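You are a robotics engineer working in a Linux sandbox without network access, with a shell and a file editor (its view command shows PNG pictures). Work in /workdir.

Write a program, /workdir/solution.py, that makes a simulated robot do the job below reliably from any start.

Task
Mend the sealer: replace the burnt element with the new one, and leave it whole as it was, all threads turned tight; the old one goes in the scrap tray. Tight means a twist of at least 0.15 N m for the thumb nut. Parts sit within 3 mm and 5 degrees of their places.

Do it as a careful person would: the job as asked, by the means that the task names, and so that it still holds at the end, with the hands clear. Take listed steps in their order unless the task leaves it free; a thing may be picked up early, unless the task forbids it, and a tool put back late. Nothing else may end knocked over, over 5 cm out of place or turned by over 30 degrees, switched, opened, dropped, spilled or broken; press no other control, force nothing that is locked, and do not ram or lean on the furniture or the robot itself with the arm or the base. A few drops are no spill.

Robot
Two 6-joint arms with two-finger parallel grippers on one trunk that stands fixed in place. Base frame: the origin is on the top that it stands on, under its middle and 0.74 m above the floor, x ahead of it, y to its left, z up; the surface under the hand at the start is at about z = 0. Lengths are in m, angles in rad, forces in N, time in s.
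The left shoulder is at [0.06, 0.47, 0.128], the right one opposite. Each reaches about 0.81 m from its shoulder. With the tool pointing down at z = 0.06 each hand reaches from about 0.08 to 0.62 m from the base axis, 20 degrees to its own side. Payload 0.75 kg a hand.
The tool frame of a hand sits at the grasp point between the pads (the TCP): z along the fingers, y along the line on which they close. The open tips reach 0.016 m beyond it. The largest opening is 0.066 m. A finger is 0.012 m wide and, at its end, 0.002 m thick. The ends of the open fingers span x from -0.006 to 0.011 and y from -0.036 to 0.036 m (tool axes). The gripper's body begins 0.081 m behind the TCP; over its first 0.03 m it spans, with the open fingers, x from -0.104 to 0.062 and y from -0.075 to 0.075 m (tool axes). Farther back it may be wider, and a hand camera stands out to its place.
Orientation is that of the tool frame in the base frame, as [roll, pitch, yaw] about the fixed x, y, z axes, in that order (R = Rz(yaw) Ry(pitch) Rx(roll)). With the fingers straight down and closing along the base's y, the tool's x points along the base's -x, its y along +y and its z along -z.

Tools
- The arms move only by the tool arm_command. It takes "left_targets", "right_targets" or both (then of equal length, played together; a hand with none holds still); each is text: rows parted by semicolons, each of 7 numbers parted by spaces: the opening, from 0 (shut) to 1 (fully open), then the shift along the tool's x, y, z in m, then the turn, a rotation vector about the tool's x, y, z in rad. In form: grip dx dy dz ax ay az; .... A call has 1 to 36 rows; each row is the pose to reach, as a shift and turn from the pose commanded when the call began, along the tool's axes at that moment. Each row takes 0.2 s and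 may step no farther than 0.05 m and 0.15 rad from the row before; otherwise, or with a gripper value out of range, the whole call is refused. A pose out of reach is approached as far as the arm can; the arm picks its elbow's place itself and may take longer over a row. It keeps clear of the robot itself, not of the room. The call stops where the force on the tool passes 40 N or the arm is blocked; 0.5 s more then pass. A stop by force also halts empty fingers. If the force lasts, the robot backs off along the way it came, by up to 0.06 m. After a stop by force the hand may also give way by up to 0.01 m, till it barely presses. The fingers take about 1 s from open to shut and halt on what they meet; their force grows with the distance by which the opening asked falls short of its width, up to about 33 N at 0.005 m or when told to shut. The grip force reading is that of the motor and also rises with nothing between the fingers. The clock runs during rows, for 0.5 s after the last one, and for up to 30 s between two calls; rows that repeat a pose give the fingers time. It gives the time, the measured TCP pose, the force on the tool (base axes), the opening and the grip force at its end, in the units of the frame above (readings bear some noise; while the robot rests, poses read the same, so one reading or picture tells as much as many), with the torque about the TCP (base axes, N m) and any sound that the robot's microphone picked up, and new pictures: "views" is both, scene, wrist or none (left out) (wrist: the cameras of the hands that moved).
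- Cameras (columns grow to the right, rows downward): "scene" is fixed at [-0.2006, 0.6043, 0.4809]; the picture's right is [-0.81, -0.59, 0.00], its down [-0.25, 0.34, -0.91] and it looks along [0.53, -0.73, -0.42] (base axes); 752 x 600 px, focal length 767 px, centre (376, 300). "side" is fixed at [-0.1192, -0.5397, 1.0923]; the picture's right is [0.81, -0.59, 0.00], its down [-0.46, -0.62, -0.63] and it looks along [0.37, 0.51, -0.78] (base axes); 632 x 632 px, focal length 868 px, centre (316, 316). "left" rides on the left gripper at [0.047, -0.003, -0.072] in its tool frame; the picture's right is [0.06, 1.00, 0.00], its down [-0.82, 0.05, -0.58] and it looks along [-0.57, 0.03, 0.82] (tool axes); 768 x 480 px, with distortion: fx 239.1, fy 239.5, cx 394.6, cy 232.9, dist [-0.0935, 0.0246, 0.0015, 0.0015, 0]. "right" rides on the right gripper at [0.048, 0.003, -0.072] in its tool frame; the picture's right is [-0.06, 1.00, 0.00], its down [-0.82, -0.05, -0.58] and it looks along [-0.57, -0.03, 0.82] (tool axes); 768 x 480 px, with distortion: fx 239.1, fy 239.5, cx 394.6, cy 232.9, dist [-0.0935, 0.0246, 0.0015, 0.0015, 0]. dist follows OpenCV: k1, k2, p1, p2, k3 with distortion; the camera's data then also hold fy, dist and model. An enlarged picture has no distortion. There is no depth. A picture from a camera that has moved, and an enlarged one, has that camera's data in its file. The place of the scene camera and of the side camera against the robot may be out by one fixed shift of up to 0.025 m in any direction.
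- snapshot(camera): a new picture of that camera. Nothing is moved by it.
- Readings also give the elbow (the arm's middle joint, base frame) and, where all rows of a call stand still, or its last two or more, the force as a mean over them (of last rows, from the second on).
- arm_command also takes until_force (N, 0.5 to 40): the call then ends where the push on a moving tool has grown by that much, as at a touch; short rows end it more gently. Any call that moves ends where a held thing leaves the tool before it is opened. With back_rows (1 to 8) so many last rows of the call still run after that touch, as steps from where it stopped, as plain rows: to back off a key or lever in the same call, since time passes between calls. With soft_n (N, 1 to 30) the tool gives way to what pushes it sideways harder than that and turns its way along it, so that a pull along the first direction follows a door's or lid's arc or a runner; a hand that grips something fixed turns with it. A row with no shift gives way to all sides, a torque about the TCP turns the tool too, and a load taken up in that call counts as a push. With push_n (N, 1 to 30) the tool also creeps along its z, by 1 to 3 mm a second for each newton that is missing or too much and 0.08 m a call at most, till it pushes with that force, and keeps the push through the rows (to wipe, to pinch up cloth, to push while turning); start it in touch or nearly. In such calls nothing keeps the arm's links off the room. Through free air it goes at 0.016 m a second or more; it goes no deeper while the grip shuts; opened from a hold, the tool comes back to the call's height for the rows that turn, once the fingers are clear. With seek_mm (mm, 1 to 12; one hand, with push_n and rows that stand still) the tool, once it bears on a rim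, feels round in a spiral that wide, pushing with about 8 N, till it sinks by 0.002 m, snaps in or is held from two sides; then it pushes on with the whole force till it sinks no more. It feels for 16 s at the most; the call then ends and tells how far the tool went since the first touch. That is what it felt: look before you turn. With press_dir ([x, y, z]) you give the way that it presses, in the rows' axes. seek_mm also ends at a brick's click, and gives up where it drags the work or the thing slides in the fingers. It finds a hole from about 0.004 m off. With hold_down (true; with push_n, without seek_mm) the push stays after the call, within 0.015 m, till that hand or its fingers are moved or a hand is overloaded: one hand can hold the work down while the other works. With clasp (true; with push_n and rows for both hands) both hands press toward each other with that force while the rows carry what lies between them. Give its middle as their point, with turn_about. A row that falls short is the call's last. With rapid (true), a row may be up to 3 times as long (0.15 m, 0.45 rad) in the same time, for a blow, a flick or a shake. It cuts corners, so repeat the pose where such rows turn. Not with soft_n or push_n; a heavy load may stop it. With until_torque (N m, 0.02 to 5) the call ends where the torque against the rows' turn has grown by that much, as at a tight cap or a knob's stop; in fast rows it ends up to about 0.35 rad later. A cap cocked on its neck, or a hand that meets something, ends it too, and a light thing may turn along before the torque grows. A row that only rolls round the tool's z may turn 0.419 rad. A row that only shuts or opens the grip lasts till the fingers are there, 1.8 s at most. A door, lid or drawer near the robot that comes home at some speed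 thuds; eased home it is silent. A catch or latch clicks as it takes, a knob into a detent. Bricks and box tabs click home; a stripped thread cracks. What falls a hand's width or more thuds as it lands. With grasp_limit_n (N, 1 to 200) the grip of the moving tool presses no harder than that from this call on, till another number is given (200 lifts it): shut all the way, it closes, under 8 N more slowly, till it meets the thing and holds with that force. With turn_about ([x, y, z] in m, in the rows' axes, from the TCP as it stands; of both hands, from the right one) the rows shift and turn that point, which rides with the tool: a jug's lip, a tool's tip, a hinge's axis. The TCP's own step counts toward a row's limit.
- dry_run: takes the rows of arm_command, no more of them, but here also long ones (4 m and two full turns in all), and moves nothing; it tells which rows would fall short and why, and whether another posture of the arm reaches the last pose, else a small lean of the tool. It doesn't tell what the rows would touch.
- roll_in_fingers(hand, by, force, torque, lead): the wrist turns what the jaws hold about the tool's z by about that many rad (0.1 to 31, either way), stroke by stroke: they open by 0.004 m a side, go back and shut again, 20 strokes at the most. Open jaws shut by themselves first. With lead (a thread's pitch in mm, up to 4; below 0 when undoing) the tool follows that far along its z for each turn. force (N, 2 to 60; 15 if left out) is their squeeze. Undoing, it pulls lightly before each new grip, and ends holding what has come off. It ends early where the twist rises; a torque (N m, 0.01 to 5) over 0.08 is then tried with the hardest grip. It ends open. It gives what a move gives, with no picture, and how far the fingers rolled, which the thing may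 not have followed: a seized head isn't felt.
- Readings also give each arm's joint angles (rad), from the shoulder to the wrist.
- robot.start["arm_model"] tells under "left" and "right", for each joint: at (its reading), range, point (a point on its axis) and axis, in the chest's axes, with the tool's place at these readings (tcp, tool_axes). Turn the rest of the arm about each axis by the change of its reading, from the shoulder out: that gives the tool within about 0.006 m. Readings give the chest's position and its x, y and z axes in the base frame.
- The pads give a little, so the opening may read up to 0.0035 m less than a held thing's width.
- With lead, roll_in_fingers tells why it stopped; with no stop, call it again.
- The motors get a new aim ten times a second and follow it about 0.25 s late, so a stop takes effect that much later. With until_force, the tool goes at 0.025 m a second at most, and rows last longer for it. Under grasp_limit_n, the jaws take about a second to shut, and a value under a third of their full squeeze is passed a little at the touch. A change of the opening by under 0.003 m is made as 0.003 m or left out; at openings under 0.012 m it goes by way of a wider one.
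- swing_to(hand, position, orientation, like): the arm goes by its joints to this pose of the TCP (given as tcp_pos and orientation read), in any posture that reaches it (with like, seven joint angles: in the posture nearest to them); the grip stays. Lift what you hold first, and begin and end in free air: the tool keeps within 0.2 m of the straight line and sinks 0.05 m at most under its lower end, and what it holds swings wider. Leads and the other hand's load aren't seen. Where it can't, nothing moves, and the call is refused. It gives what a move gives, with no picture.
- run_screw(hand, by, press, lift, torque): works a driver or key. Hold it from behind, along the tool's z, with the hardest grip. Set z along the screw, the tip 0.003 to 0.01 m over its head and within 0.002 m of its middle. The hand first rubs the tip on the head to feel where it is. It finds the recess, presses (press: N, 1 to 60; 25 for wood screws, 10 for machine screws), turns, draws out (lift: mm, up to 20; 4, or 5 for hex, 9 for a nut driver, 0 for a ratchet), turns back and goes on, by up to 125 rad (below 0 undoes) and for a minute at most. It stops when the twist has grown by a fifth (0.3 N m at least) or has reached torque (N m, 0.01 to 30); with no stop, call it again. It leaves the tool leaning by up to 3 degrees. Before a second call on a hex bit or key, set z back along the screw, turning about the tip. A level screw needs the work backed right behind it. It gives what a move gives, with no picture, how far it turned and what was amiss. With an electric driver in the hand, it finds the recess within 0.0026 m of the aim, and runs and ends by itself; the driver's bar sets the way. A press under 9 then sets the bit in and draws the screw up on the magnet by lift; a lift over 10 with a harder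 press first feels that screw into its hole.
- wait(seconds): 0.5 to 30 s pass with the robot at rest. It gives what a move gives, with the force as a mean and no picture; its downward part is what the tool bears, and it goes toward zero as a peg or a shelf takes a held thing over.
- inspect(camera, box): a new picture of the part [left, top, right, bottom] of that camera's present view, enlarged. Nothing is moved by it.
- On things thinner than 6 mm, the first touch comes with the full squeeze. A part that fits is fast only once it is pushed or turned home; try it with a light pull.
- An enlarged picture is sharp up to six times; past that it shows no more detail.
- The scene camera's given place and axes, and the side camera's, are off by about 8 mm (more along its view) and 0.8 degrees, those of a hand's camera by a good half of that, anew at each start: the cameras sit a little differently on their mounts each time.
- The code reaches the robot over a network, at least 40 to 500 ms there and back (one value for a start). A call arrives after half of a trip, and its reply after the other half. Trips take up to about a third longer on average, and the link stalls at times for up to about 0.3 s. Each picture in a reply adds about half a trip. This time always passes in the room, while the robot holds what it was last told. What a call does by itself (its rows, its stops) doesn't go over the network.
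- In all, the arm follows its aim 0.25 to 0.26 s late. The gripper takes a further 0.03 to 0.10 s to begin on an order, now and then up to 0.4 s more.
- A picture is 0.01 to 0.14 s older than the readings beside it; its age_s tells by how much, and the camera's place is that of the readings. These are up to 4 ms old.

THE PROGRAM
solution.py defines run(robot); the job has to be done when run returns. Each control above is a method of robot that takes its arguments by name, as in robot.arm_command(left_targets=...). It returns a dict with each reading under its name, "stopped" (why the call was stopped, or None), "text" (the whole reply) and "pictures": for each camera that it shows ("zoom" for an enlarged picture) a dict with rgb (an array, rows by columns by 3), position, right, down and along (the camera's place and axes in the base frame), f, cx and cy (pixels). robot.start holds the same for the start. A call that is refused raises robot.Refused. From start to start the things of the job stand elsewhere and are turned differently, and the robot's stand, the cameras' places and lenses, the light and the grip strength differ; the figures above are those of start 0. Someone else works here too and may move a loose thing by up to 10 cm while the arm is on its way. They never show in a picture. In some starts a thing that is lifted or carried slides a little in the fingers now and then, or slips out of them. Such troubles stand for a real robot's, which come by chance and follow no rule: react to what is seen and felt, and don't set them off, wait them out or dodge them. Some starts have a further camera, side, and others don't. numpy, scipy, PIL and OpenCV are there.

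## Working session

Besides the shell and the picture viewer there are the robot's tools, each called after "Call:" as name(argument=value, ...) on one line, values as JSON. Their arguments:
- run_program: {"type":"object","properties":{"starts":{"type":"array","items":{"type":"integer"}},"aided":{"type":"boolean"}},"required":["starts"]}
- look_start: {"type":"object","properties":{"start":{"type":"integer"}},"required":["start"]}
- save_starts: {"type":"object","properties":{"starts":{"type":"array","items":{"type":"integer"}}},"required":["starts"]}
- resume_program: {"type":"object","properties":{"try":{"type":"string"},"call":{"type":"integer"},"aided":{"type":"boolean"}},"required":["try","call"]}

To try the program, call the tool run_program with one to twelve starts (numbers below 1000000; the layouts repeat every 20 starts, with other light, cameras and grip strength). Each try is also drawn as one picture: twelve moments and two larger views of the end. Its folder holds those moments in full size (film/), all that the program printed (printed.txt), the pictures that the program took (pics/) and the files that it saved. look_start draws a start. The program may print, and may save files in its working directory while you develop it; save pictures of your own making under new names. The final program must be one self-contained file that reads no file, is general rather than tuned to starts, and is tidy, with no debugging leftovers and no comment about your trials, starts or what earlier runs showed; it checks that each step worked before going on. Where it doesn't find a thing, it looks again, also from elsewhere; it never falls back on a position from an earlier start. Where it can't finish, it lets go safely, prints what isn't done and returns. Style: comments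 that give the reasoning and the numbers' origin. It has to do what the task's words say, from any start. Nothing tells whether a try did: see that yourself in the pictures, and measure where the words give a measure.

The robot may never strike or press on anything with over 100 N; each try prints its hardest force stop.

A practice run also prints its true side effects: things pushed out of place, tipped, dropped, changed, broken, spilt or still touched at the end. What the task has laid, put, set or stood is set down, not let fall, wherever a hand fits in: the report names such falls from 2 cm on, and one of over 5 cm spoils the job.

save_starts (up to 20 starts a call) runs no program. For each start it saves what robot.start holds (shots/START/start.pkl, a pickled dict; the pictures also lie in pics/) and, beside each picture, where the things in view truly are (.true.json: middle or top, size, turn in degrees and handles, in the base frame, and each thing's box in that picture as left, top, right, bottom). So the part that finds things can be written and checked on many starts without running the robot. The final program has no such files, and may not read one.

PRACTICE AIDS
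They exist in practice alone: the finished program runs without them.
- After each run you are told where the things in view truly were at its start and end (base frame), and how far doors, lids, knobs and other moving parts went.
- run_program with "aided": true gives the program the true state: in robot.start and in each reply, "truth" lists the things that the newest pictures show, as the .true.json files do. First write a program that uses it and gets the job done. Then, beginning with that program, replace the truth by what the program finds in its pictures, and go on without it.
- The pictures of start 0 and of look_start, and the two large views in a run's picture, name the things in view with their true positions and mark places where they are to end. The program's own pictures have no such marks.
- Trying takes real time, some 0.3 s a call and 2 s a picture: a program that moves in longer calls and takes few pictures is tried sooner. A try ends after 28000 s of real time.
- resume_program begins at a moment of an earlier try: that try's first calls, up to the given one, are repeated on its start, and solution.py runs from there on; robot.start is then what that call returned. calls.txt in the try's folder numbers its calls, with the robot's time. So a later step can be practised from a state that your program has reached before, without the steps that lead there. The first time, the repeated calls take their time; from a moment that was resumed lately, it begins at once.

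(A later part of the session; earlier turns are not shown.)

```bash
cd /workdir && ls && wc -l src/*.py && cat build.sh res.sh n.sh && cat src/x6.py 2>/dev/null || cat x6.py
```

```text
base.py
build.sh
crop.py
dry.py
ed.py
kin.py
lab.py
last.py
last.sh
lib0.py
mod0.py
mont.py
my
n.sh
notes.txt
pics
plot.py
res.sh
runs
shots
show.sh
solution.py
src
src_017
src_026
src_033
src_old
start0
t1.py
t10.py
t11.py
t12.py
t13.py
t14.py
t15.py
t16.py
t17.py
t18.py
t19.py
t2.py
t20.py
t21.py
t22.py
t23.py
t24.py
t25.py
t26.py
t27.py
t28.py
t3.py
t4.py
t5.py
t6.py
t7.py
t8.py
t9.py
vis.py
x0.py
x1.py
x2.py
x3.py
x4.py
x5.py
x6.py
x7.py
x8.py
x9.py
  127 src/a_geom.py
  293 src/b_vision.py
  167 src/c_shapes.py
  362 src/d_hand.py
   97 src/dev.py
  854 src/e_job.py
 1900 total
#!/bin/sh
cat src/a_geom.py src/dev.py src/b_vision.py src/c_shapes.py src/d_hand.py src/e_job.py "$@" > solution.py
#!/bin/sh
# res.sh [ck [lost-expr]] : build solution.py for a resume
f=None; l=None; [ -n "$1" ] && f="'/workdir/runs/$1.pkl'"; [ -n "$2" ] && l="'$2'"
sed "s#^FROM=.*#FROM=$f#; s#^LOST=.*#LOST=$l#" ${3:-x6.py} > my/drv.py; sh build.sh my/drv.py
#!/bin/sh
# n.sh run [width] : the notes, short
grep -v "settle\|CLOSE\|^anchor" runs/$1*/notes.txt -h | sed 's/thumb nut at the /nut_/; s/  measure /  m /; s/ element/_el/; s/-0\.0\b/0/g; s/\b0\.0\b/0/g; s/\.0\b//g' | cut -c1-${2:-165}

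FROM=None
LOST=None
def shim(job,robot):
    job.things=[job.sealer,*job.hinge,*job.loose]
    for p in job.things:
        p.__dict__.setdefault('tried',[])
        if type(p) is Nut: p.levels=np.array([18,79,88])*MM; p.__dict__.setdefault('tight',bool(p.seated and p.place[2]<.081))
        if 'shape' in p.__dict__: p.edges=p.__dict__.pop('shape'); p.first_held=None
    if LOST:
        h=job.working; h.take(robot.wait(seconds=.5)); h.commanded,h.anchored,h.opening=h.read,False,0
        p=eval(LOST); p.seen=p.seated=False; p.level=None; job.recover()
def run(robot):
    k=0
    if FROM: robot,(job,k)=load(FROM,robot); shim(job,robot)
    else: robot=Counted(robot); job=Job(robot)
    steps=job.steps()
    try:
        for i in range(k,len(steps)):
            what,step=steps[i]; note('=====',what,'pic',len(LOG))
            for attempt in range(8):
                try:
                    if attempt: job.recover()
                    step(); break
                except (Setback,robot.Refused) as e:
                    print('SETBACK',what,':',str(e)[:90],'call',robot.n); note('SETBACK',e,'call',robot.n)
                    keep('scene',robot.snapshot(camera='scene')['pictures']['scene'],{})
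            else:
                job.give_up(); print('NOT DONE',what); return
            save(str(i+1),robot,[job,i+1])
        print('DONE')
    finally: dump()
```

```bash
cd /workdir && cat src/a_geom.py src/dev.py src/b_vision.py
```

```text
import itertools
from functools import partial

import cv2
import numpy as np
from scipy.ndimage import gaussian_filter1d
from scipy.spatial import ConvexHull
from scipy.spatial.transform import Rotation

MM = 0.001
DEG = np.pi / 180
X, Y, Z = np.eye(3)


class Setback(Exception):
    """A step did not work; it may when it is tried again."""


# ---------------------------------------------------------------------------------------------
# Poses (4 x 4 matrices)
# ---------------------------------------------------------------------------------------------

def rot(vector):
    return Rotation.from_rotvec(vector).as_matrix()


def rotvec(matrix):
    return Rotation.from_matrix(matrix).as_rotvec()


def pose(place=(0, 0, 0), axes=np.eye(3)):
    result = np.eye(4)
    result[:3, :3] = axes
    result[:3, 3] = place
    return result


def squared_up(axes):
    """The rotation nearest to three rounded axes, given as rows."""
    u, _, v = np.linalg.svd(np.array(axes, float).T)
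    return u @ v


def inv(t):
    return pose(-t[:3, :3].T @ t[:3, 3], t[:3, :3].T)


def apply(t, points):
    return np.asarray(points, float) @ t[:3, :3].T + t[:3, 3]


def small(six):
    """The pose for a shift and a rotation vector."""
    return pose(six[:3], rot(six[3:]))


def six(t):
    return np.r_[t[:3, 3], rotvec(t[:3, :3])]


def twist(a, b):
    """Shift and turn from pose a to pose b, along the axes of their common frame."""
    return np.r_[b[:3, 3] - a[:3, 3], rotvec(b[:3, :3] @ a[:3, :3].T)]


def raised(t, height):
    return pose(height * Z) @ t


def unit(v):
    return v / (np.linalg.norm(v, axis=-1, keepdims=True) + 1e-12)


def ring(count):
    """Level directions all round."""
    angles = np.arange(count) * 2 * np.pi / count
    return np.c_[np.cos(angles), np.sin(angles), 0 * angles]


def flat(place, yaw=0.0):
    """A level pose."""
    return pose(place, rot(yaw * Z))


def yaw_of(t):
    return np.arctan2(t[1, 0], t[0, 0])


def wrapped(angle, period):
    return (angle + period / 2) % period - period / 2


def tilt_of(t):
    return np.arccos(np.clip(t[2, 2], -1, 1))


def levelled(t, height):
    return flat([t[0, 3], t[1, 3], height], yaw_of(t))


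def box(x, y, z):
    """The low and the high corner, from three ranges in mm."""
    return np.array([x, y, z], float).T * MM


def corners_of(low_and_high):
    return np.array(list(itertools.product(*low_and_high.T)))


def wire_frame(low_and_high, step=8 * MM):
    """Points along the twelve edges of a box."""
    return np.concatenate([np.linspace(a, b, 2 + int(np.linalg.norm(b - a) / step))
                           for a, b in itertools.combinations(corners_of(low_and_high), 2) if (a != b).sum() == 1])


def distance(corners, points):
    """About how far the nearest of the points lies outside the convex solid with these corners."""
    planes = ConvexHull(corners).equations
    return (points @ planes[:, :3].T + planes[:, 3]).max(1).min()


def downward(place, yaw=0.0, lean=0.0):
    """Tool pose with the fingers down. At yaw 0 they close along y and the camera looks toward +x;
    lean swings the fingertips away from the camera's side, about the line on which they close."""
    return pose(place, rot(yaw * Z) @ np.diag([-1.0, 1.0, -1.0]) @ rot(-lean * Y))


import pickle
np.set_printoptions(precision=4,suppress=True,linewidth=170)
LOG=[]; MOVES=[]; SETTLES=[]
def keep(name,pic,d,**kw): LOG.append((name,pic,dict({k:v for k,v in d.items() if k not in ('pictures','text')},**kw)))
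def dump(): [e[2].pop('hold',0) for e in LOG]; pickle.dump(LOG,open('log.pkl','wb')); pickle.dump((MOVES,SETTLES),open('moves.pkl','wb'))
def mm(v): return '['+' '.join('%.1f'%x for x in np.ravel(v)*1e3)+']'
def dg(v): return '['+' '.join('%.1f'%x for x in np.degrees(np.ravel(v)))+']'
def ps(t): return mm(t[:3,3])+dg(rotvec(t[:3,:3]))
def tl(t): return mm(t[:3,3])+dg(t[:2,2])
def overlay(fit,view,im=None,scale=1):
    if im is None: im=cv2.resize(view.rgb[:,:,::-1].astype(np.uint8),None,fx=scale,fy=scale,interpolation=cv2.INTER_CUBIC)
    sightings,error,limit,seen=fit.dev; k=0
    for s in sightings:
        n=len(s[1])
        if s[0] is view and id(view) in seen:
            edges,ins,st=seen[id(view)]; inl=np.zeros(len(ins),bool); inl[np.where(st)[0]]=(abs(error)<limit)[k:k+n]
            for p,o,i in zip(view.pixels(apply(fit.pose,edges.points)),ins,inl):
                if o: cv2.circle(im,tuple(((p+.5)*scale*8-4).astype(int)),8,(0,255,0) if i else (0,0,255),-1,cv2.LINE_AA,3)
        k+=n
    return im
def residuals(fit):
    sightings,error,limit,seen=fit.dev; names=np.concatenate([seen[id(s[0])][0].names[seen[id(s[0])][2]] for s in sightings])
    return ' '.join('%s %.1f'%(k,np.median(error[names==k])) for k in sorted(set(names)))
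class Counted:
    def __init__(s,r,n=0): s.r,s.n,s.start,s.Refused,s.truth=r,n,r.start,r.Refused,{t['name']:t for t in r.start.get('truth',[])}
    def __getattr__(s,k):
        f=getattr(s.r,k)
        def g(**kw):
            s.n+=1; d=f(**kw)
            s.truth.update({t['name']:t for t in d.get('truth',[]) or []}); s.last=d
            if d.get('truth'): s.nuts=[t for t in d['truth'] if t['name']=='thumb nut']
            if 'sound' in d.get('text','') or 'heard' in d.get('text',''): note('SOUND',[l for l in d['text'].split('\n') if 'sound' in l or 'heard' in l])
            return d
        return g
def plain(o):
    if isinstance(o,Counted): return ('@robot',)
    if isinstance(o,(Fit,View)): return None
    if isinstance(o,dict): return {k:plain(v) for k,v in o.items()}
    if type(o) is list: return [plain(v) for v in o]
    if callable(o) and getattr(o,'__name__',None) in globals(): return ('@fn',o.__name__)
    if type(o).__module__==Counted.__module__ and hasattr(o,'__dict__') and not callable(o):
        if id(o) in SEEN: return ('@ref',id(o))
        SEEN.add(id(o)); return ('@obj',type(o).__name__,id(o),plain(o.__dict__))
    return o
def revive(o,robot,refs):
    if type(o) is tuple and o and type(o[0]) is str:
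        if o[0]=='@robot': return robot
        if o[0]=='@fn': return globals()[o[1]]
        if o[0]=='@ref': return refs[o[1]]
        if o[0]=='@obj':
            c=globals()[o[1]]; x=refs[o[2]]=c.__new__(c); x.__dict__.update(revive(o[3],robot,refs)); return x
    if isinstance(o,dict): return {k:revive(v,robot,refs) for k,v in o.items()}
    if type(o) is list: return [revive(v,robot,refs) for v in o]
    return o
SEEN=set()
def save(name,robot,things):
    SEEN.clear(); st=dict(robot.start); 
    pickle.dump((robot.n,st,plain(things)),open('ck_%s.pkl'%name,'wb')); note('CHECKPOINT',name,'call',robot.n)
def load(path,robot):
    n,st,things=pickle.load(open(path,'rb')); r=Counted(robot,n); r.start=st
    return r,revive(things,r,{})

NOTES=open('notes.txt','w')
def note(*a): print(*a,file=NOTES,flush=True)
detail=note
def shown(name,view,hand,fit):
    key=id(view)
    if not (LOG and LOG[-1][2].get('key')==key):
        LOG.append(('',view.picture,dict(key=key,camera=view.camera,dots=[],hold=view)))
        if len(LOG)>1: LOG[-2][2].pop('hold',None)
    d=LOG[-1][2]; LOG[-1]=((LOG[-1][0]+' '+name).strip(),LOG[-1][1],d)
    if hand: d.update(tool=hand.tool,gap=hand.gap,q=hand.q)
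    sightings,error,limit,seen=fit.dev
    if id(view) in seen:
        edges,ins,st=seen[id(view)]
        if len(error)==st.sum():
            inl=np.zeros(len(ins),bool); inl[np.where(st)[0]]=abs(error)<limit
            P=fit.pose
            d['dots'].append((view.pixels(apply(P,edges.points))[ins],inl[ins]))
def truth_of(robot,part):
    T=getattr(robot,'truth',{}); n={'cover':'element cover'}.get(part.name,part.name)
    if 'nut' in n: n='thumb nut'
    if n not in T or 'spare sealer' not in T: return ''
    s=T['spare sealer']; S=flat([*s['centre'][:2],0],(s['yaw']+90)*DEG)@pose([.006,.025,0]); t=T[n]
    if 'nut' in n and robot.__dict__.get('nuts'): t=min(robot.nuts,key=lambda t:np.linalg.norm(apply(inv(S),t['centre'])-part.place))
    return 'TRUE %s top %.0f yaw %.0f tilt %.0f'%(mm(apply(inv(S),t['centre'])[:2]),t['foot_top_z'][1]*1e3,t['yaw']-s['yaw'],t['tilt'])
def sealer_truth(robot):
    s=getattr(robot,'truth',{}).get('spare sealer')
    if not s: return ''
    k=(*s['centre'][:2],s['yaw'],s['tilt'])
    if robot.__dict__.get('was')==k: return ''
    robot.was=k; return 'SEALER AT %s'%str(k)
def watch(hand,route):
    pts=np.concatenate([apply(P,np.linspace([x,b[0,1],z],[x,b[1,1],z],30)) for P,b in ((LEVER_OPEN,LEVER),(np.eye(4),POSTS)) for x in b[:,0] for z in b[:,2]])
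    if hand.side=='right' and abs(hand.from_base[0,3])>.05:
        d=[(distance(s,pts),k,i) for i,q in enumerate(route) if i%2==0 or i==len(route)-1 for k,s in enumerate(hand.solids(q,hand.gap))]
        if min(d)[0]<.010: note('  CLOSE',mm(min(d)[0]),'solid',min(d)[1],'row',min(d)[2],'of',len(route),tl(hand.tool_at(route[min(d)[2]])))
# ---------------------------------------------------------------------------------------------
# Pictures, and fitting the edges of a known shape to them
# ---------------------------------------------------------------------------------------------

class View:
    """One picture with its lens. `camera` is the camera's pose, at first as the robot gives it."""

    def __init__(self, picture):
        self.rgb = picture['rgb'].astype(np.float32)
        self.height, self.width = self.rgb.shape[:2]
        self.focal = np.array([picture['f'], picture.get('fy', picture['f'])])
        self.centre = np.array([picture['cx'], picture['cy']])
        self.dist = np.array(picture.get('dist', np.zeros(5)), float)
        self.camera = pose(picture['position'],
                           squared_up([picture['right'], picture['down'], picture['along']]))
        self.blocked = np.zeros((self.height, self.width), bool)
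        self.close = False
        self.white = np.percentile(self.rgb[::4, ::4].min(-1), 99.5)

    def project(self, points):
        """Pixels of points given in the camera's frame."""
        z = np.maximum(points[..., 2], 1e-4)
        x, y = np.clip(points[..., 0] / z, -4, 4), np.clip(points[..., 1] / z, -4, 4)
        k1, k2, p1, p2, k3 = self.dist
        r = x * x + y * y
        gain = 1 + r * (k1 + r * (k2 + r * k3))
        return np.stack([x * gain + 2 * p1 * x * y + p2 * (r + 2 * x * x),
                         y * gain + p1 * (r + 2 * y * y) + 2 * p2 * x * y], -1) * self.focal + self.centre

    def pixels(self, points):
        return self.project(apply(inv(self.camera), points))

    def rays(self, pixels):
        """Lines of sight through pixels, along the axes of the frame that the camera stands in."""
        lens = np.array([[self.focal[0], 0, self.centre[0]], [0, self.focal[1], self.centre[1]], [0, 0, 1]])
        xy = cv2.undistortPointsIter(np.asarray(pixels, float).reshape(-1, 1, 2), lens, self.dist,
                                     None, None, (cv2.TERM_CRITERIA_COUNT, 20, 0))[:, 0]
        return np.c_[xy, np.ones(len(xy))] @ self.camera[:3, :3].T

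    def on_level(self, pixels, height):
        rays, eye = self.rays(pixels), self.camera[:3, 3]
        return eye + rays * ((height - eye[2]) / np.minimum(rays[:, 2], -1e-3))[:, None]

    def clear(self, pixels, margin=4):
        """Which pixels lie in the picture and are not behind the fingers."""
        u, v = np.moveaxis(np.round(pixels).astype(int), -1, 0)
        inside = (u >= margin) & (v >= margin) & (u < self.width - margin) & (v < self.height - margin)
        return inside & ~self.blocked[np.clip(v, 0, self.height - 1), np.clip(u, 0, self.width - 1)]

    def colours(self, pixels):
        grid = np.clip(pixels, -9, 9999).astype(np.float32)
        return cv2.remap(self.rgb, grid[..., 0], grid[..., 1], cv2.INTER_LINEAR, borderMode=cv2.BORDER_REPLICATE)


# An edge is known by a quality that is greater inside the shape than outside. All are ratios, so
# that the brightness of the light drops out; the constants keep dark pixels' grain in check.

def blue(rgb):
    return (rgb[..., 2] - rgb[..., 0]) / (rgb.sum(-1) + 25)


def warm(rgb):
    return -blue(rgb)


def light(rgb):
    # The second term stretches the near-whites, which a bright picture squeezes together.
    return 0.3 * np.log(rgb.sum(-1) + 30) - 0.08 * np.log(800 - rgb.sum(-1))


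def dark(rgb):
    return -light(rgb)


def steel(rgb):
    return light(rgb) + warm(rgb)


def brass(rgb):
    """Yellower than grey, which the cover's orange and the sealer's blue are not."""
    return np.minimum(2 * rgb[..., 1] - rgb[..., 0] - rgb[..., 2], rgb[..., 0] - rgb[..., 2]) / (rgb.sum(-1) + 25)


def behind(points, eye, low, high):
    """Which points the box from low to high hides from the eye."""
    sight = np.where(abs(points - eye) < 1e-9, 1e-9, points - eye)
    a, b = (np.array(low) - eye) / sight, (np.array(high) - eye) / sight
    enter, leave = np.minimum(a, b).max(1), np.maximum(a, b).min(1)
    return (enter < leave) & (enter < 0.999) & (leave > 0)


class Edges:
    """Points along a shape's edges, each with the edge's direction, its outward side and its quality."""

    def __init__(self):
        self.points, self.along, self.outward = np.zeros((3, 0, 3))
        self.quality = np.zeros(0, object)
        self.names = np.zeros(0, object)  # DEV
        self.name = ''  # DEV

    def add(self, points, along, outward, quality):
        self.points = np.r_[self.points, points]
        self.along = np.r_[self.along, np.broadcast_to(along, points.shape)]
        self.outward = np.r_[self.outward, np.broadcast_to(outward, points.shape)]
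        self.quality = np.r_[self.quality, np.full(len(points), quality, object)]
        self.names = np.r_[self.names, np.full(len(points), self.name, object)]  # DEV

    def keep(self, which):
        self.points, self.along = self.points[which], self.along[which]
        self.outward, self.quality = self.outward[which], self.quality[which]
        self.names = self.names[which]  # DEV
        return self

    def include(self, other, placed):
        self.add(apply(placed, other.points), other.along @ placed[:3, :3].T, other.outward @ placed[:3, :3].T, other.quality)
        self.names[len(self.names) - len(other.names):] = other.names  # DEV

    def line(self, a, b, outward, quality, step=3 * MM):
        a, b = np.array(a, float), np.array(b, float)
        count = max(2, int(np.linalg.norm(b - a) / step))
        self.add(a + (b - a) * (np.arange(count)[:, None] + 0.5) / count, unit(b - a), outward, quality)

    def rectangle(self, low, high, height, quality, step=4 * MM):
        corners = np.array([[low[0], low[1], height], [high[0], low[1], height],
                            [high[0], high[1], height], [low[0], high[1], height]])
        for a, b in zip(corners, np.roll(corners, -1, 0)):
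            self.name = self.name[:4] + ''.join('-.+'[int(c) + 1] for c in np.round(np.cross(unit(b - a), Z)))  # DEV
            self.line(a, b, np.cross(unit(b - a), Z), quality, min(step, np.linalg.norm(b - a) / 6))

    def circle(self, centre, radius, quality, count=16):
        outward = ring(count)
        self.add(np.array(centre) + radius * outward, np.cross(Z, outward), outward, quality)

    def outline(self, low, high, radius, eye, quality, step=4 * MM, foot=True):
        """The outline, seen from the eye, of a box whose edges are rounded by the radius."""
        core = np.array([np.array(low) + radius, np.array(high) - radius])
        for axis, si, sj in itertools.product(range(3), (0, 1), (0, 1)):
            i, j = (axis + 1) % 3, (axis + 2) % 3
            corner = np.zeros(3)
            corner[[i, j]] = 2 * si - 1, 2 * sj - 1
            a = np.where(corner > 0, core[1], core[0])
            facing = corner * (eye - a) > radius
            if facing[i] == facing[j] or (corner[2] < 0 and not foot):
                continue
            sight = (eye - a) * abs(corner)
            sine = radius / np.linalg.norm(sight)
            normal = np.cross(np.eye(3)[axis], unit(sight))
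            normal = normal * np.sign(normal @ corner) * np.sqrt(1 - sine ** 2) + unit(sight) * sine
            a = a + radius * normal
            self.name = self.name[:4] + ''.join('-.+'[int(c) + 1] for c in corner)  # DEV
            length = (core[1] - core[0]) * (1 - abs(corner))
            if length.max() > step:
                self.line(a, a + length, normal, quality, min(step, length.max() / 8))


def find_edges(view, edges, to_camera, reach):
    """Search up to `reach` pixels to both sides of each edge point for a step in its quality.
    Gives the pixels found, the edges' normals there, which points are in sight and which had a step."""
    points = apply(to_camera, edges.points)
    pixels = view.project(points)
    along = unit(view.project(points + 1e-4 * edges.along @ to_camera[:3, :3].T) - pixels)
    outward = view.project(points + 1e-4 * edges.outward @ to_camera[:3, :3].T) - pixels
    normal = np.c_[along[:, 1], -along[:, 0]]
    normal *= np.sign((outward * normal).sum(1))[:, None]
    offsets = np.arange(-reach - 2, reach + 2.01, 0.5)
    probes = pixels[:, None] + offsets[None, :, None] * normal[:, None]
    rgb = sum(view.colours(probes + k * along[:, None]) for k in (-1, 0, 1)) / 3
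    value = np.zeros(rgb.shape[:2], np.float32)
    for quality in set(edges.quality):
        value[edges.quality == quality] = quality(rgb[edges.quality == quality])
    step = value[:, :-8] - value[:, 8:]
    # The lamp's glare bleaches a warm colour. The step in brightness then stands in, though for less than a true one.
    bleached = ((edges.quality == warm) | (edges.quality == brass))[:, None] & (rgb[:, :-8].min(-1) > 240)
    step = np.where(bleached, 0.06 * np.tanh((light(rgb[:, :-8]) - light(rgb[:, 8:])) / 0.06), step)
    step = gaussian_filter1d(step, 1.0, axis=1)
    # Of two like steps the one nearer to the expected place wins.
    score = np.where(view.clear(probes[:, 4:-4]), step * (1 - 0.4 * (offsets[4:-4] / reach) ** 2), -1)
    best, rows = score.argmax(1), np.arange(len(points))
    # The ratios shift a blurred edge toward its darker side; the change of colour itself does not.
    window = best[:, None] + np.arange(9)
    near = rgb[rows[:, None], window]
    change = np.maximum((np.diff(near, axis=1) * (near[:, -1:] - near[:, :1])).sum(-1), 0) ** 2 + 1e-9
    offset = (change * (offsets[window[:, :-1]] + 0.25)).sum(1) / change.sum(1)
    offset += 0.6 * ((edges.quality == dark) & (near[:, -1, :2].min(1) > 248))  # glare blooms into a hole by so much
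    stepped = score[rows, best] > 0.03
    # Where the lamp's glare has burnt out both sides of an edge, the lack of a step says nothing.
    glare = rgb[:, abs(offsets) <= 1.5].min((1, 2)) > max(170, 0.9 * view.white)
    in_sight = view.clear(pixels) & (points[:, 2] > 0.02) & (stepped | ~glare)
    return pixels + offset[:, None] * normal, normal, in_sight, in_sight & stepped


class Fit:
    """The pose of a shape that lays its edges on those in the pictures.

    shape(eye) gives the edges to be seen from a point in the shape's frame. The pose starts at
    `start` and is drawn toward `expected` as the covariance `spread` (shift and turn along the
    shape's own axes) says. The search narrows from `reach` pixels of a plain picture to two.
    Of the `visible` edge points, `count` lie on an edge in the end; `share` is their part."""

    def __init__(self, views, shape, expected, spread, reach=8, start=None):
        self.expected, self.prior = expected, spread
        self.pose = expected if start is None else start
        stiffness = np.linalg.inv(spread)
        reaches = [reach]
        while reaches[-1] > 1.5:
            reaches.append(reaches[-1] * 0.65)
        for reach in reaches + reaches[-1:]:
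            sightings = [self.sight(view, shape, reach) for view in views]
            for tolerance in (1.2, 0.8, 0.5, 0.35):
                slope, error, limit = self.errors(sightings, tolerance)
                # Errors along one edge go together, so a point counts as if good to 1.5 pixels only.
                weight = np.maximum(0, 1 - (error / limit) ** 2) ** 2 / (1.5 + 0.2 * reach) ** 2
                information = slope.T @ (slope * weight[:, None]) + stiffness
                pull = slope.T @ (weight * error) + stiffness @ six(inv(self.pose) @ expected)
                self.pose = self.pose @ small(np.linalg.solve(information, pull))
        self.spread = np.linalg.inv(information)
        self.count = int((abs(error) < limit).sum())
        self.visible = sum(s[-1] for s in sightings)
        self.share = self.count / max(1, self.visible)
        self.merit = self.count * self.share
        self.dev = sightings, error, limit, getattr(self, 'seen', {})  # DEV

    def sight(self, view, shape, reach):
        zoom = max(1.0, view.focal[0] / 239) if view.close else 1.0
        edges = shape(apply(inv(self.pose), view.camera[:3, 3]))
        if len(edges.points) == 0:
            return view, edges.points, np.zeros((0, 2)), np.zeros((0, 2)), 1, zoom, 0
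        reach = int(np.ceil(max(2, reach * zoom)))
        found, normal, in_sight, stepped = find_edges(view, edges, inv(view.camera) @ self.pose, reach)
        self.seen = getattr(self, 'seen', {}); self.seen[id(view)] = (edges, in_sight, stepped)  # DEV
        return view, edges.points[stepped], found[stepped], normal[stepped], reach, zoom, in_sight.sum()

    def errors(self, sightings, tolerance):
        slopes, errors, limits = [], [], []
        for view, points, found, normal, reach, zoom, _ in sightings:
            to_camera = inv(view.camera) @ self.pose
            placed = apply(to_camera, points)
            pixels = view.project(placed)
            shift = np.stack([((view.project(placed + 1e-6 * axis) - pixels) * normal).sum(1) / 1e-6
                              for axis in to_camera[:3, :3].T], 1)
            slopes.append(np.c_[shift, np.cross(points, shift)])
            errors.append(((found - pixels) * normal).sum(1))
            limits.append(np.full(len(points), max(1.2 * np.sqrt(zoom), reach * tolerance)))
        return np.concatenate(slopes), np.concatenate(errors), np.concatenate(limits)


def best_of(fits):
    return max(fits, key=lambda fit: fit.merit)


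def spread_of(shift, turn):
    """A covariance from standard deviations; each is one number or three."""
    return np.diag(np.r_[np.broadcast_to(shift, 3), np.broadcast_to(turn, 3)] ** 2)



def search(view, edges, expected, radius, swing, blur, hidden=None):
    """The level poses at which an outline, laid at the expected height, best matches a picture.

    They lie within `radius` and `swing` of the expected pose and are good to about `blur`. Each edge point
    votes with the step in its quality across the edge; the votes are capped so that no one stark edge wins."""
    sight = expected[:3, 3] - view.camera[:3, 3]
    cell, span = blur / 1.5, np.linalg.norm(edges.points[:, :2], axis=1).max()
    margin = (abs(edges.points[:, 2]).max() + 2 * blur) * np.linalg.norm(sight) / abs(sight[2])
    n, rim = int(radius / cell), int((span + margin) / cell) + 2
    ticks = np.arange(-n - rim, n + rim + 1) * cell
    grid = expected[:3, 3] + ticks[:, None, None] * X + ticks[None, :, None] * Y
    pixels = view.pixels(grid)
    clear = view.clear(pixels)
    if hidden:
        clear &= ~hidden(grid.reshape(-1, 3)).reshape(clear.shape)
    rgb = view.colours(pixels)
    values = {quality: np.where(clear, quality(rgb), np.nan).astype(np.float32) for quality in set(edges.quality)}
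    some = slice(None, None, max(1, len(edges.points) // 70))
    steps = int(swing * span / blur)
    best, best_yaw = np.full((2, 2 * n + 1, 2 * n + 1), -1.0)
    for yaw in yaw_of(expected) + np.linspace(-swing, swing, 2 * steps + 1) * (steps > 0):
        inner, outer = ((edges.points + side * blur * edges.outward)[some] @ rot(yaw * Z).T for side in (-1, 1))
        # Edges below the top are seen where the line of sight to them meets its level.
        inner, outer = (np.round((p - p[:, 2:] * sight / sight[2]) / cell).astype(int) + rim for p in (inner, outer))
        score = np.zeros(best.shape, np.float32)
        for quality, (i, j, _), (k, m, _) in zip(edges.quality[some], inner, outer):
            step = values[quality][i:i + 2 * n + 1, j:j + 2 * n + 1] - values[quality][k:k + 2 * n + 1, m:m + 2 * n + 1]
            score += np.where(step == step, np.clip(step, -0.08, 0.08), 0)
        best_yaw[score > best] = yaw
        best = np.maximum(best, score)
    poses = []
    for _ in range(4):
        i, j = np.unravel_index(best.argmax(), best.shape)
        poses.append(flat(grid[i + rim, j + rim], best_yaw[i, j]))
        best[max(0, i - 4):i + 5, max(0, j - 4):j + 5] = -1
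    return poses
```

```bash
cd /workdir && cat src/c_shapes.py; sed -n 1,200p src/d_hand.py
```

```text
# ---------------------------------------------------------------------------------------------
# The shapes, as measured in enlarged pictures. The sealer's frame lies on the table under the middle
# of the element: y runs along the element away from the hinge, the studs are toward -x. A loose
# part's frame lies in the middle of its top, with y along its length.
# ---------------------------------------------------------------------------------------------

BODY = box((-54, 42), (-193, 143), (4, 58))
POSTS = box((-26, 26), (-187, -159), (58, 112))
LEVER = box((-17, 17), (0, 300), (-20, 12))  # the sealer's arm with its pad, along y from the hinge
LEVER_OPEN = pose([0, -173 * MM, 98 * MM], rot(125 * DEG * X))
STUDS = np.array([[-34, -70, 0], [-34, 70, 0]]) * MM
STUD_TOP, PIN_TOP = 72 * MM, 71.3 * MM
ELEMENT = box((-7, 7), (-98, 98), (-9, 0))
ELEMENT_HOLES = np.array([[0, -88, 0], [0, 88, 0]]) * MM
CHANNEL = box((-12.4, 12.4), (-102, 102), (-19, 0))
FLANGE = box((-50, -12.4), (-102, 102), (-19, -16.5))
COVER_HOLES = STUDS + FLANGE[1, 2] * Z
NUT = box((-13, 13), (-13, 13), (-18, 0))
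KNOB, COLLAR = np.array([[12.8, -12, 0], [7, -18, -12]]) * MM  # the nut's two bodies: radius, foot and top
KNOB_MIDDLE = -6 * MM * Z
TRAY = box((-50, 50), (-125, 125), (-25, 0))
TRAY_WALLS = [box(x, y, (-25, 0)) for x, y in (((-50, -47), (-125, 125)), ((47, 50), (-125, 125)),
                                               ((-50, 50), (-125, -122)), ((-50, 50), (122, 125)))]
TRAY_FLOOR = 4 * MM

# In the tool's frame, for the finger on the +y side of shut jaws.
TIP = 16 * MM
TIP_CORNERS = np.array([[8.7, -0.3, 16], [-1.35, -0.3, 16], [8.7, 1.26, 16]]) * MM
FINGER_HULLS = [np.array(h) * MM for h in (
    [[8.7, 0, 16], [-1.4, 0, 16], [8.7, 1.6, 16], [15.6, 18, -20], [-28, 6.8, -60], [-28, 30, -60], [23, 30, -60]],
    [[16, 7, -27], [16, 30, -27], [22, 7, -60], [22, 50, -60], [20, 40, -39], [-28, 7, -60], [-28, 50, -60]])]
# The gripper's body and its camera, in the tool's frame.
GRIPPER = [box((-104, 62), (-75, 75), (-125, -81)), box((30, 62), (-12, 12), (-90, -62))]
# The arm's links are 104 mm wide at the elbow; 6 mm a side are added for the error of the readings.
# x runs from a link's joint to the next, y along the joint's axis.
UPPER_ARM = np.array([[x, y, z] for y in (-56, 56) for x, z in ((-25, -25), (-25, 25), (295, -25), (335, -25), (315, 85))]) * MM
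FOREARM = np.array([[x, side * y, z] for side in (-1, 1) for z in (-24, 24) for x, y in ((-24, 58), (70, 58), (200, 28))]) * MM


def finger_hulls(gap):
    return [(hull + gap / 2 * Y) * [1, side, 1] for hull in FINGER_HULLS for side in (-1, 1)]


def finger_edges(gap):
    edges = Edges()
    for side in (-1, 1):
        mirror = np.array([1, side, 1])
        front, back, outer = TIP_CORNERS + gap / 2 * Y
        for a, b, outward in ((front, back, [0, -1, 0.3]),
                              (outer, outer + np.array([4.87, 11.43, -25]) * MM, [0.3, 1, 0.3]),
                              (back, back + np.array([-8.88, 2.49, -25]) * MM, [-0.3, -1, 0])):
            edges.line(a * mirror, b * mirror, outward * mirror, dark, 0.7 * MM)
    return edges


def sealer_edges(eye):
    """The blue body, the steel rail under the element, and the studs."""
    edges = Edges()
    edges.name = 'body'  # DEV
    edges.outline(*BODY, 5 * MM, eye, blue, foot=False)
    edges.name = 'rail'  # DEV
    edges.rectangle((-5 * MM, -98 * MM), (5 * MM, 98 * MM), 64 * MM, warm, 6 * MM)
    for stud in STUDS:
        away = unit((stud - eye) * (X + Y))
        across = np.cross(Z, away)
        edges.name = 'stud'  # DEV
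        for side in (across, -across):
            edges.line(stud + 2.9 * MM * side + 60 * MM * Z, stud + 2.9 * MM * side + 69 * MM * Z, side, warm, 1.5 * MM)
        # The tip is chamfered: from above its shoulder is the outline, from a slant its flat end.
        steep = np.linalg.norm((stud - eye)[:2]) < 0.45 * (eye[2] - STUD_TOP)
        radius, height = (2.9 * MM, STUD_TOP - 2 * MM) if steep else (2 * MM, STUD_TOP)
        outward = np.array([rot(angle * Z) @ away for angle in np.linspace(-0.8, 0.8, 6)])
        edges.name = 'stip%d' % steep  # DEV
        edges.add(stud + radius * outward + height * Z, np.cross(Z, outward), outward, warm)
    return edges


def cover_edges(eye):
    """The orange strip on the channel, and the steel flange with its two holes."""
    edges = Edges()
    edges.name = 'cstr'  # DEV
    edges.outline(CHANNEL[0] * (X + Y) - 1.6 * MM * Z, CHANNEL[1], 0.5 * MM, eye, warm)
    low, high = FLANGE
    corners = np.array([[high[0], low[1]], low[:2], [low[0], high[1]], high[:2]])
    for a, b, outward in zip(corners, corners[1:], (-Y, -X, Y)):
        edges.name = 'cfl' + ''.join('-.+'[int(c) + 1] for c in outward)  # DEV
        edges.line([*a, high[2]], [*b, high[2]], outward, steel, 4 * MM)
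    edges.name = 'chole'  # DEV
    for hole in COVER_HOLES:
        edges.circle(hole, 4 * MM, dark)
    return edges.keep(~behind(edges.points, eye, CHANNEL[0] + MM, CHANNEL[1] - MM))


def element_edges(eye, quality):
    """A bar with a darker ribbon along its top and a hole near each end."""
    edges = Edges()
    edges.name = 'etop'  # DEV
    edges.outline(*ELEMENT, 0.1 * MM, eye, quality)
    edges.name = 'erib'  # DEV
    edges.rectangle((-1.5 * MM, -83 * MM), (1.5 * MM, 83 * MM), 0, dark, 6 * MM)
    edges.name = 'ehole'  # DEV
    for hole in ELEMENT_HOLES:
        edges.circle(hole, 2.7 * MM, dark)
    return edges


def new_element_edges(eye):
    return element_edges(eye, light)


def burnt_element_edges(eye):
    return element_edges(eye, warm)


def nut_outline(eye):
    """The nut from any side: the outline of knob and collar, both taken as round, and the bore at the near end."""
    edges = Edges()
    for (radius, foot, top), (other_radius, other_foot, other_top) in ((KNOB, COLLAR), (COLLAR, KNOB)):
        body, rim = Edges(), ring(int(radius / (0.2 * MM)))
        for height, end in ((foot, -1), (top, 1)):
            outer = rim[(rim @ eye > radius) != (end * (eye[2] - height) > 0)]
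            body.add(radius * outer + height * Z, np.cross(Z, outer), outer + end * Z, brass)
        if np.linalg.norm(eye[:2]) > 0.2 * abs(eye[2]):
            for turn in np.array([-1, 1]) * np.arccos(min(1, radius / np.linalg.norm(eye[:2]))):
                side = rot(turn * Z) @ unit(eye * (X + Y))
                body.line(radius * side + foot * Z, radius * side + top * Z, side, brass, 1.5 * MM)
        sights = body.points + np.linspace(-0.03, 0.03, 61)[:, None, None] * unit(body.points - eye)
        crossing = (np.linalg.norm(sights[..., :2], axis=-1) < other_radius) & \
                   (sights[..., 2] > other_foot - 0.5 * MM) & (sights[..., 2] < other_top + 0.5 * MM)
        edges.include(body.keep(~crossing.any(0)), np.eye(4))
    steepness = abs(unit(eye - KNOB_MIDDLE)[2])
    face, end, bore = (0, 0, 3.3 * MM) if eye[2] > 0 else (KNOB[1], COLLAR[1], 2.7 * MM)
    if steepness > 0.55:
        near = ring(64)[ring(64) @ eye > KNOB[0]]
        edges.add(KNOB[0] * near + face * Z, np.cross(Z, near), near, warm)
    if steepness > 0.3:
        edges.circle((0, 0, end), bore, dark, 32)
    return edges


def nut_edges(eye):
    """The twelve-sided top of the knob and its bore: they tell an upright nut's place best, and how it is turned."""
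    edges = Edges()
    corners = NUT[1, 0] * ring(12)
    for a, b in zip(corners, np.roll(corners, -1, 0)):
        edges.name = 'top%d' % ((eye - a) @ (a + b) > 0)  # DEV
        edges.line(a, b, unit(a + b), warm, 1.1 * MM)
    edges.name = 'bore'  # DEV
    edges.circle((0, 0, 0), 3.3 * MM, dark, 24)
    return edges


def round_nut_edges(eye):
    """The same for a nut that may be turned any way."""
    edges = Edges()
    edges.circle((0, 0, 0), KNOB[0], warm, 48)
    edges.circle((0, 0, 0), 3.3 * MM, dark, 24)
    return edges


def tray_edges(eye):
    edges = Edges()
    edges.name = 'tray'  # DEV
    edges.outline(*TRAY, 3 * MM, eye, dark, 6 * MM, foot=False)
    return edges

# ---------------------------------------------------------------------------------------------
# An arm: its kinematics, what its readings are worth, and how to bring it somewhere exactly
# ---------------------------------------------------------------------------------------------

JOINTS = [0, 1, 3, 4, 5, 6]  # of the seven listed, the third does not move
SHOULDER, ELBOW, ROLL = 1, 2, 5
FULL_GAP = 66 * MM


class Chain:
    """An arm's kinematics in the base frame, from robot.start['arm_model']."""

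    def __init__(self, start, side):
        model, chest = start['arm_model'][side], np.array(start['chest position'])
        self.zero = np.array(model['at'])[JOINTS]
        self.points = np.array(model['point'])[JOINTS] + chest
        self.axes = unit(np.array(model['axis'])[JOINTS])
        self.range = np.array(model['range'])[JOINTS]
        self.tool = pose(np.array(model['tcp']) + chest, squared_up(model['tool_axes']))

    def solve(self, q):
        """The tool's pose, and a point and the direction of each joint's axis."""
        t, points, axes = np.eye(4), [], []
        for point, axis, turn in zip(self.points, self.axes, rot(self.axes * (q - self.zero)[:, None])):
            points.append(apply(t, point))
            axes.append(t[:3, :3] @ axis)
            t = t @ pose(point - turn @ point, turn)
        return t @ self.tool, np.array(points), np.array(axes)

    def forward(self, q):
        return self.solve(q)[0]

    def jacobian(self, q, about=(0, 0, 0)):
        tool, points, axes = self.solve(q)
        return np.r_[np.cross(axes, apply(tool, about) - points).T, axes.T]

    def inverse(self, goal, q):
        """The joint angles near q that give the pose, or None."""
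        for _ in range(40):
            error = twist(self.forward(q), goal)
            if abs(error).max() < 1e-6:
                return q
            jacobian = self.jacobian(q)
            step = np.linalg.solve(jacobian.T @ jacobian + 1e-6 * np.eye(6), jacobian.T @ error)
            q = q + step * min(1, 0.4 / abs(step).max())
        return None

    def weight(self, q):
        """About what torque (N m) the arm's weight puts on each joint: 8 N at each link's middle."""
        tool, points, axes = self.solve(q)
        links = {1: points[1] + points[2], 2: points[2] + points[4], 4: points[4] + tool[:3, 3]}
        return np.array([sum(axes[j] @ np.cross(ends / 2 - points[j], -8 * Z)
                             for k, ends in links.items() if k >= j) for j in range(6)])


class Hand:
    """One arm with its gripper and camera. Poses given to it and by it are true poses in the sealer's frame.

    The readings are off by up to a centimetre and some degrees. A Kalman filter learns why from every
    sight of the sealer; its state is the joints' offsets (6), their sag under weight (6), the error in the
    sealer's place (6), and the error in the camera's seat about the fingertips (6)."""

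    # A joint comes to rest off its command by its sag, less its friction on the side from which it came, give or
    # take the scatter (rad, and rad for each N m of weight; all measured in free moves).
    SAG = np.array([0, 3.2, 2.4, 0, 0, 0]) * 1e-3
    FRICTION = np.array([2.5, 8, 9, 2, 4, 3.5]) * 1e-3
    LOADED_FRICTION = np.array([0, 1.6, 0, 0, 0, 0]) * 1e-3
    SCATTER = np.array([2.4, 3.5, 6, 3.3, 4.3, 3.3]) * 1e-3
    # The shortest step that breaks a joint loose for sure.
    RUN_UP = np.array([7, 5, 6, 12, 12, 12]) * 1e-3

    def __init__(self, robot, side):
        self.robot, self.side = robot, side
        self.facing = 90 * DEG if side == 'right' else -90 * DEG  # the yaw with the camera toward its shoulder
        self.chain = Chain(robot.start, side)
        self.take(robot.start)
        self.commanded, self.anchored, self.opening = self.read, False, 1.0
        self.mount = inv(self.read) @ View(robot.start['pictures'][side]).camera
        self.from_base = np.eye(4)
        self.bias = np.zeros(6)  # what this arm's joints rest off by beyond that
        self.idle_twists = []  # what the wrist's own friction reads as, rolling clockwise
        self.state = np.zeros(24)
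        self.doubt = np.diag(np.r_[[0.035] * 6, 0, 0.004, 0.006, 0.01, 0.01, 0,
                                   0.02, 0.02, 0.002, 0.004, 0.004, 0.03, [0.0003] * 3, [0.01] * 3] ** 2)
        self.seen_at = self.q

    # -- what the arm knows of itself --

    def take(self, reply):
        self.reply = reply
        self.read = pose(reply[self.side + '_tcp_pos'],
                         Rotation.from_euler('xyz', reply[self.side + '_orientation']).as_matrix())
        self.angles = list(reply[self.side + '_joint angles'])
        coarse = np.array(self.angles)[JOINTS]
        fine = self.chain.inverse(self.read, coarse)
        self.q = coarse if fine is None else fine
        self.gap = reply[self.side + '_finger_gap']
        self.force = np.array(reply[self.side + '_wrist_force'])
        self.twist = -self.read[:3, 2] @ reply[self.side + '_ft_torque']

    def tool_at(self, q, state=None):
        state = self.state if state is None else state
        bent = q + state[:6] + state[6:12] * self.chain.weight(q)
        return small(state[12:18]) @ self.from_base @ self.chain.forward(bent)

    def seat(self, state=None):
        state = self.state if state is None else state
        return pose(TIP * Z) @ small(state[18:]) @ pose(-TIP * Z) @ self.mount

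    @property
    def tool(self):
        return self.tool_at(self.q)

    @property
    def place(self):
        return self.tool[:3, 3]

    def joints_for(self, goal):
        """The joint readings at which the tool truly has this pose, or None if it is out of reach."""
        wanted = inv(small(self.state[12:18]) @ self.from_base) @ goal
        # Start from the usual posture, turned toward the goal, so that the elbow stays up.
        seed = self.chain.zero.copy()
        tool, points, axes = self.chain.solve(seed)
        old, new = tool[:3, 3] - points[0], wanted[:3, 3] - points[0]
        seed[0] += axes[0, 2] * (np.arctan2(new[1], new[0]) - np.arctan2(old[1], old[0]))
        seed[ROLL] += axes[ROLL] @ twist(self.chain.forward(seed), wanted)[3:]
        bent = self.chain.inverse(wanted, seed)
        if bent is None:
            return None
        q = bent - self.state[:6]
        q = q - self.state[6:12] * self.chain.weight(q - self.state[6:12] * self.chain.weight(q))
        q[ROLL] = (q[ROLL] + np.pi) % (2 * np.pi) - np.pi
        return q if (q > self.chain.range[:, 0]).all() and (q < self.chain.range[:, 1]).all() else None

    def must_reach(self, goal):
        q = self.joints_for(goal)
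        if q is None:
            raise Setback(f'the {self.side} hand cannot reach where it has to go')
        return q

    def ease(self, goal):
        """How far the elbow is still bent at a pose (rad); 0 if it is out of reach."""
        q = self.joints_for(goal)
        return 0 if q is None else q[ELBOW]

    def within_reach(self, goal):
        """The pose, drawn toward the shoulder as far as it takes to keep the elbow bent."""
        for _ in range(15):
            if self.ease(goal) > 0.45:
                break
            goal = pose(5 * MM * unit((apply(self.from_base, self.chain.points[0]) - goal[:3, 3]) * (X + Y))) @ goal
        return goal

    def solids(self, q, gap):
        """The corners of the convex parts of the arm, the gripper and its fingers at these joint angles."""
        _, points, axes = self.chain.solve(q)
        tool, to_sealer = self.tool_at(q), self.tool_at(q) @ inv(self.chain.forward(q))
        solids = [apply(tool, corners_of(part)) for part in GRIPPER] + [apply(tool, hull) for hull in finger_hulls(gap)]
        for link, joint, following in ((UPPER_ARM, 1, 2), (FOREARM, 2, 4)):
            along = unit(points[following] - points[joint])
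            solids.append(apply(to_sealer @ pose(points[joint], np.c_[along, axes[joint], np.cross(along, axes[joint])]), link))
        return solids

    # -- looking --

    def view(self, around=None, width=200):
        """A picture from the hand's camera: the whole, or `width` pixels of it round a point, enlarged."""
        if around is None:
            reply = self.reply if self.side in self.reply.get('pictures', {}) else self.robot.snapshot(camera=self.side)
            picture = reply['pictures'][self.side]
            self.reply = {}
        else:
            whole = View(self.robot.start['pictures'][self.side])
            whole.camera = self.tool @ self.seat()
            half = np.array([width, width * whole.height / whole.width]) / 2
            middle = np.clip(whole.pixels(np.array(around)), half, np.array([whole.width, whole.height]) - half)
            box = [int(v) for v in np.r_[middle - half, middle + half]]
            picture = self.robot.inspect(camera=self.side, box=box)['pictures']['zoom']
        view = View(picture)
        view.close, view.camera = True, self.tool @ self.seat()
        blocked = np.zeros(view.blocked.shape, np.uint8)
        for hull in finger_hulls(self.gap):
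            corners = view.project(apply(inv(self.seat()), hull))
            cv2.fillConvexPoly(blocked, cv2.convexHull(corners.astype(np.int32)), 1)
        rim = int(view.focal[0] / 239 * 2 + 1) * 2 + 1
        view.blocked = cv2.dilate(blocked, np.ones((rim, rim), np.uint8)) > 0
        # What the filter's state leaves out grows with the way that the arm has come since its last look.
        drift = 0.0007 + 0.004 * min(1, np.linalg.norm(self.q - self.seen_at))
        self.doubt[:6, :6] += np.diag(np.array([0.5, 0.5, 0.7, 1, 1, 1]) * drift) ** 2
        self.seen_at = self.q
        view.picture = picture  # DEV
        return view

    def find_fingers(self):
        """Find where the camera sits against the fingertips: it differs by millimetres at each start."""
        view = self.view(apply(self.tool, [0, 0, 0.005]), 280)
        view.blocked[:] = False
        fit = Fit([view], lambda eye: finger_edges(self.gap), self.tool, spread_of(6 * MM, 0.005), 22)
        note('fingers', self.side, ps(inv(self.tool) @ fit.pose), '%.2f' % fit.share)  # DEV
        if fit.share > 0.85:
```

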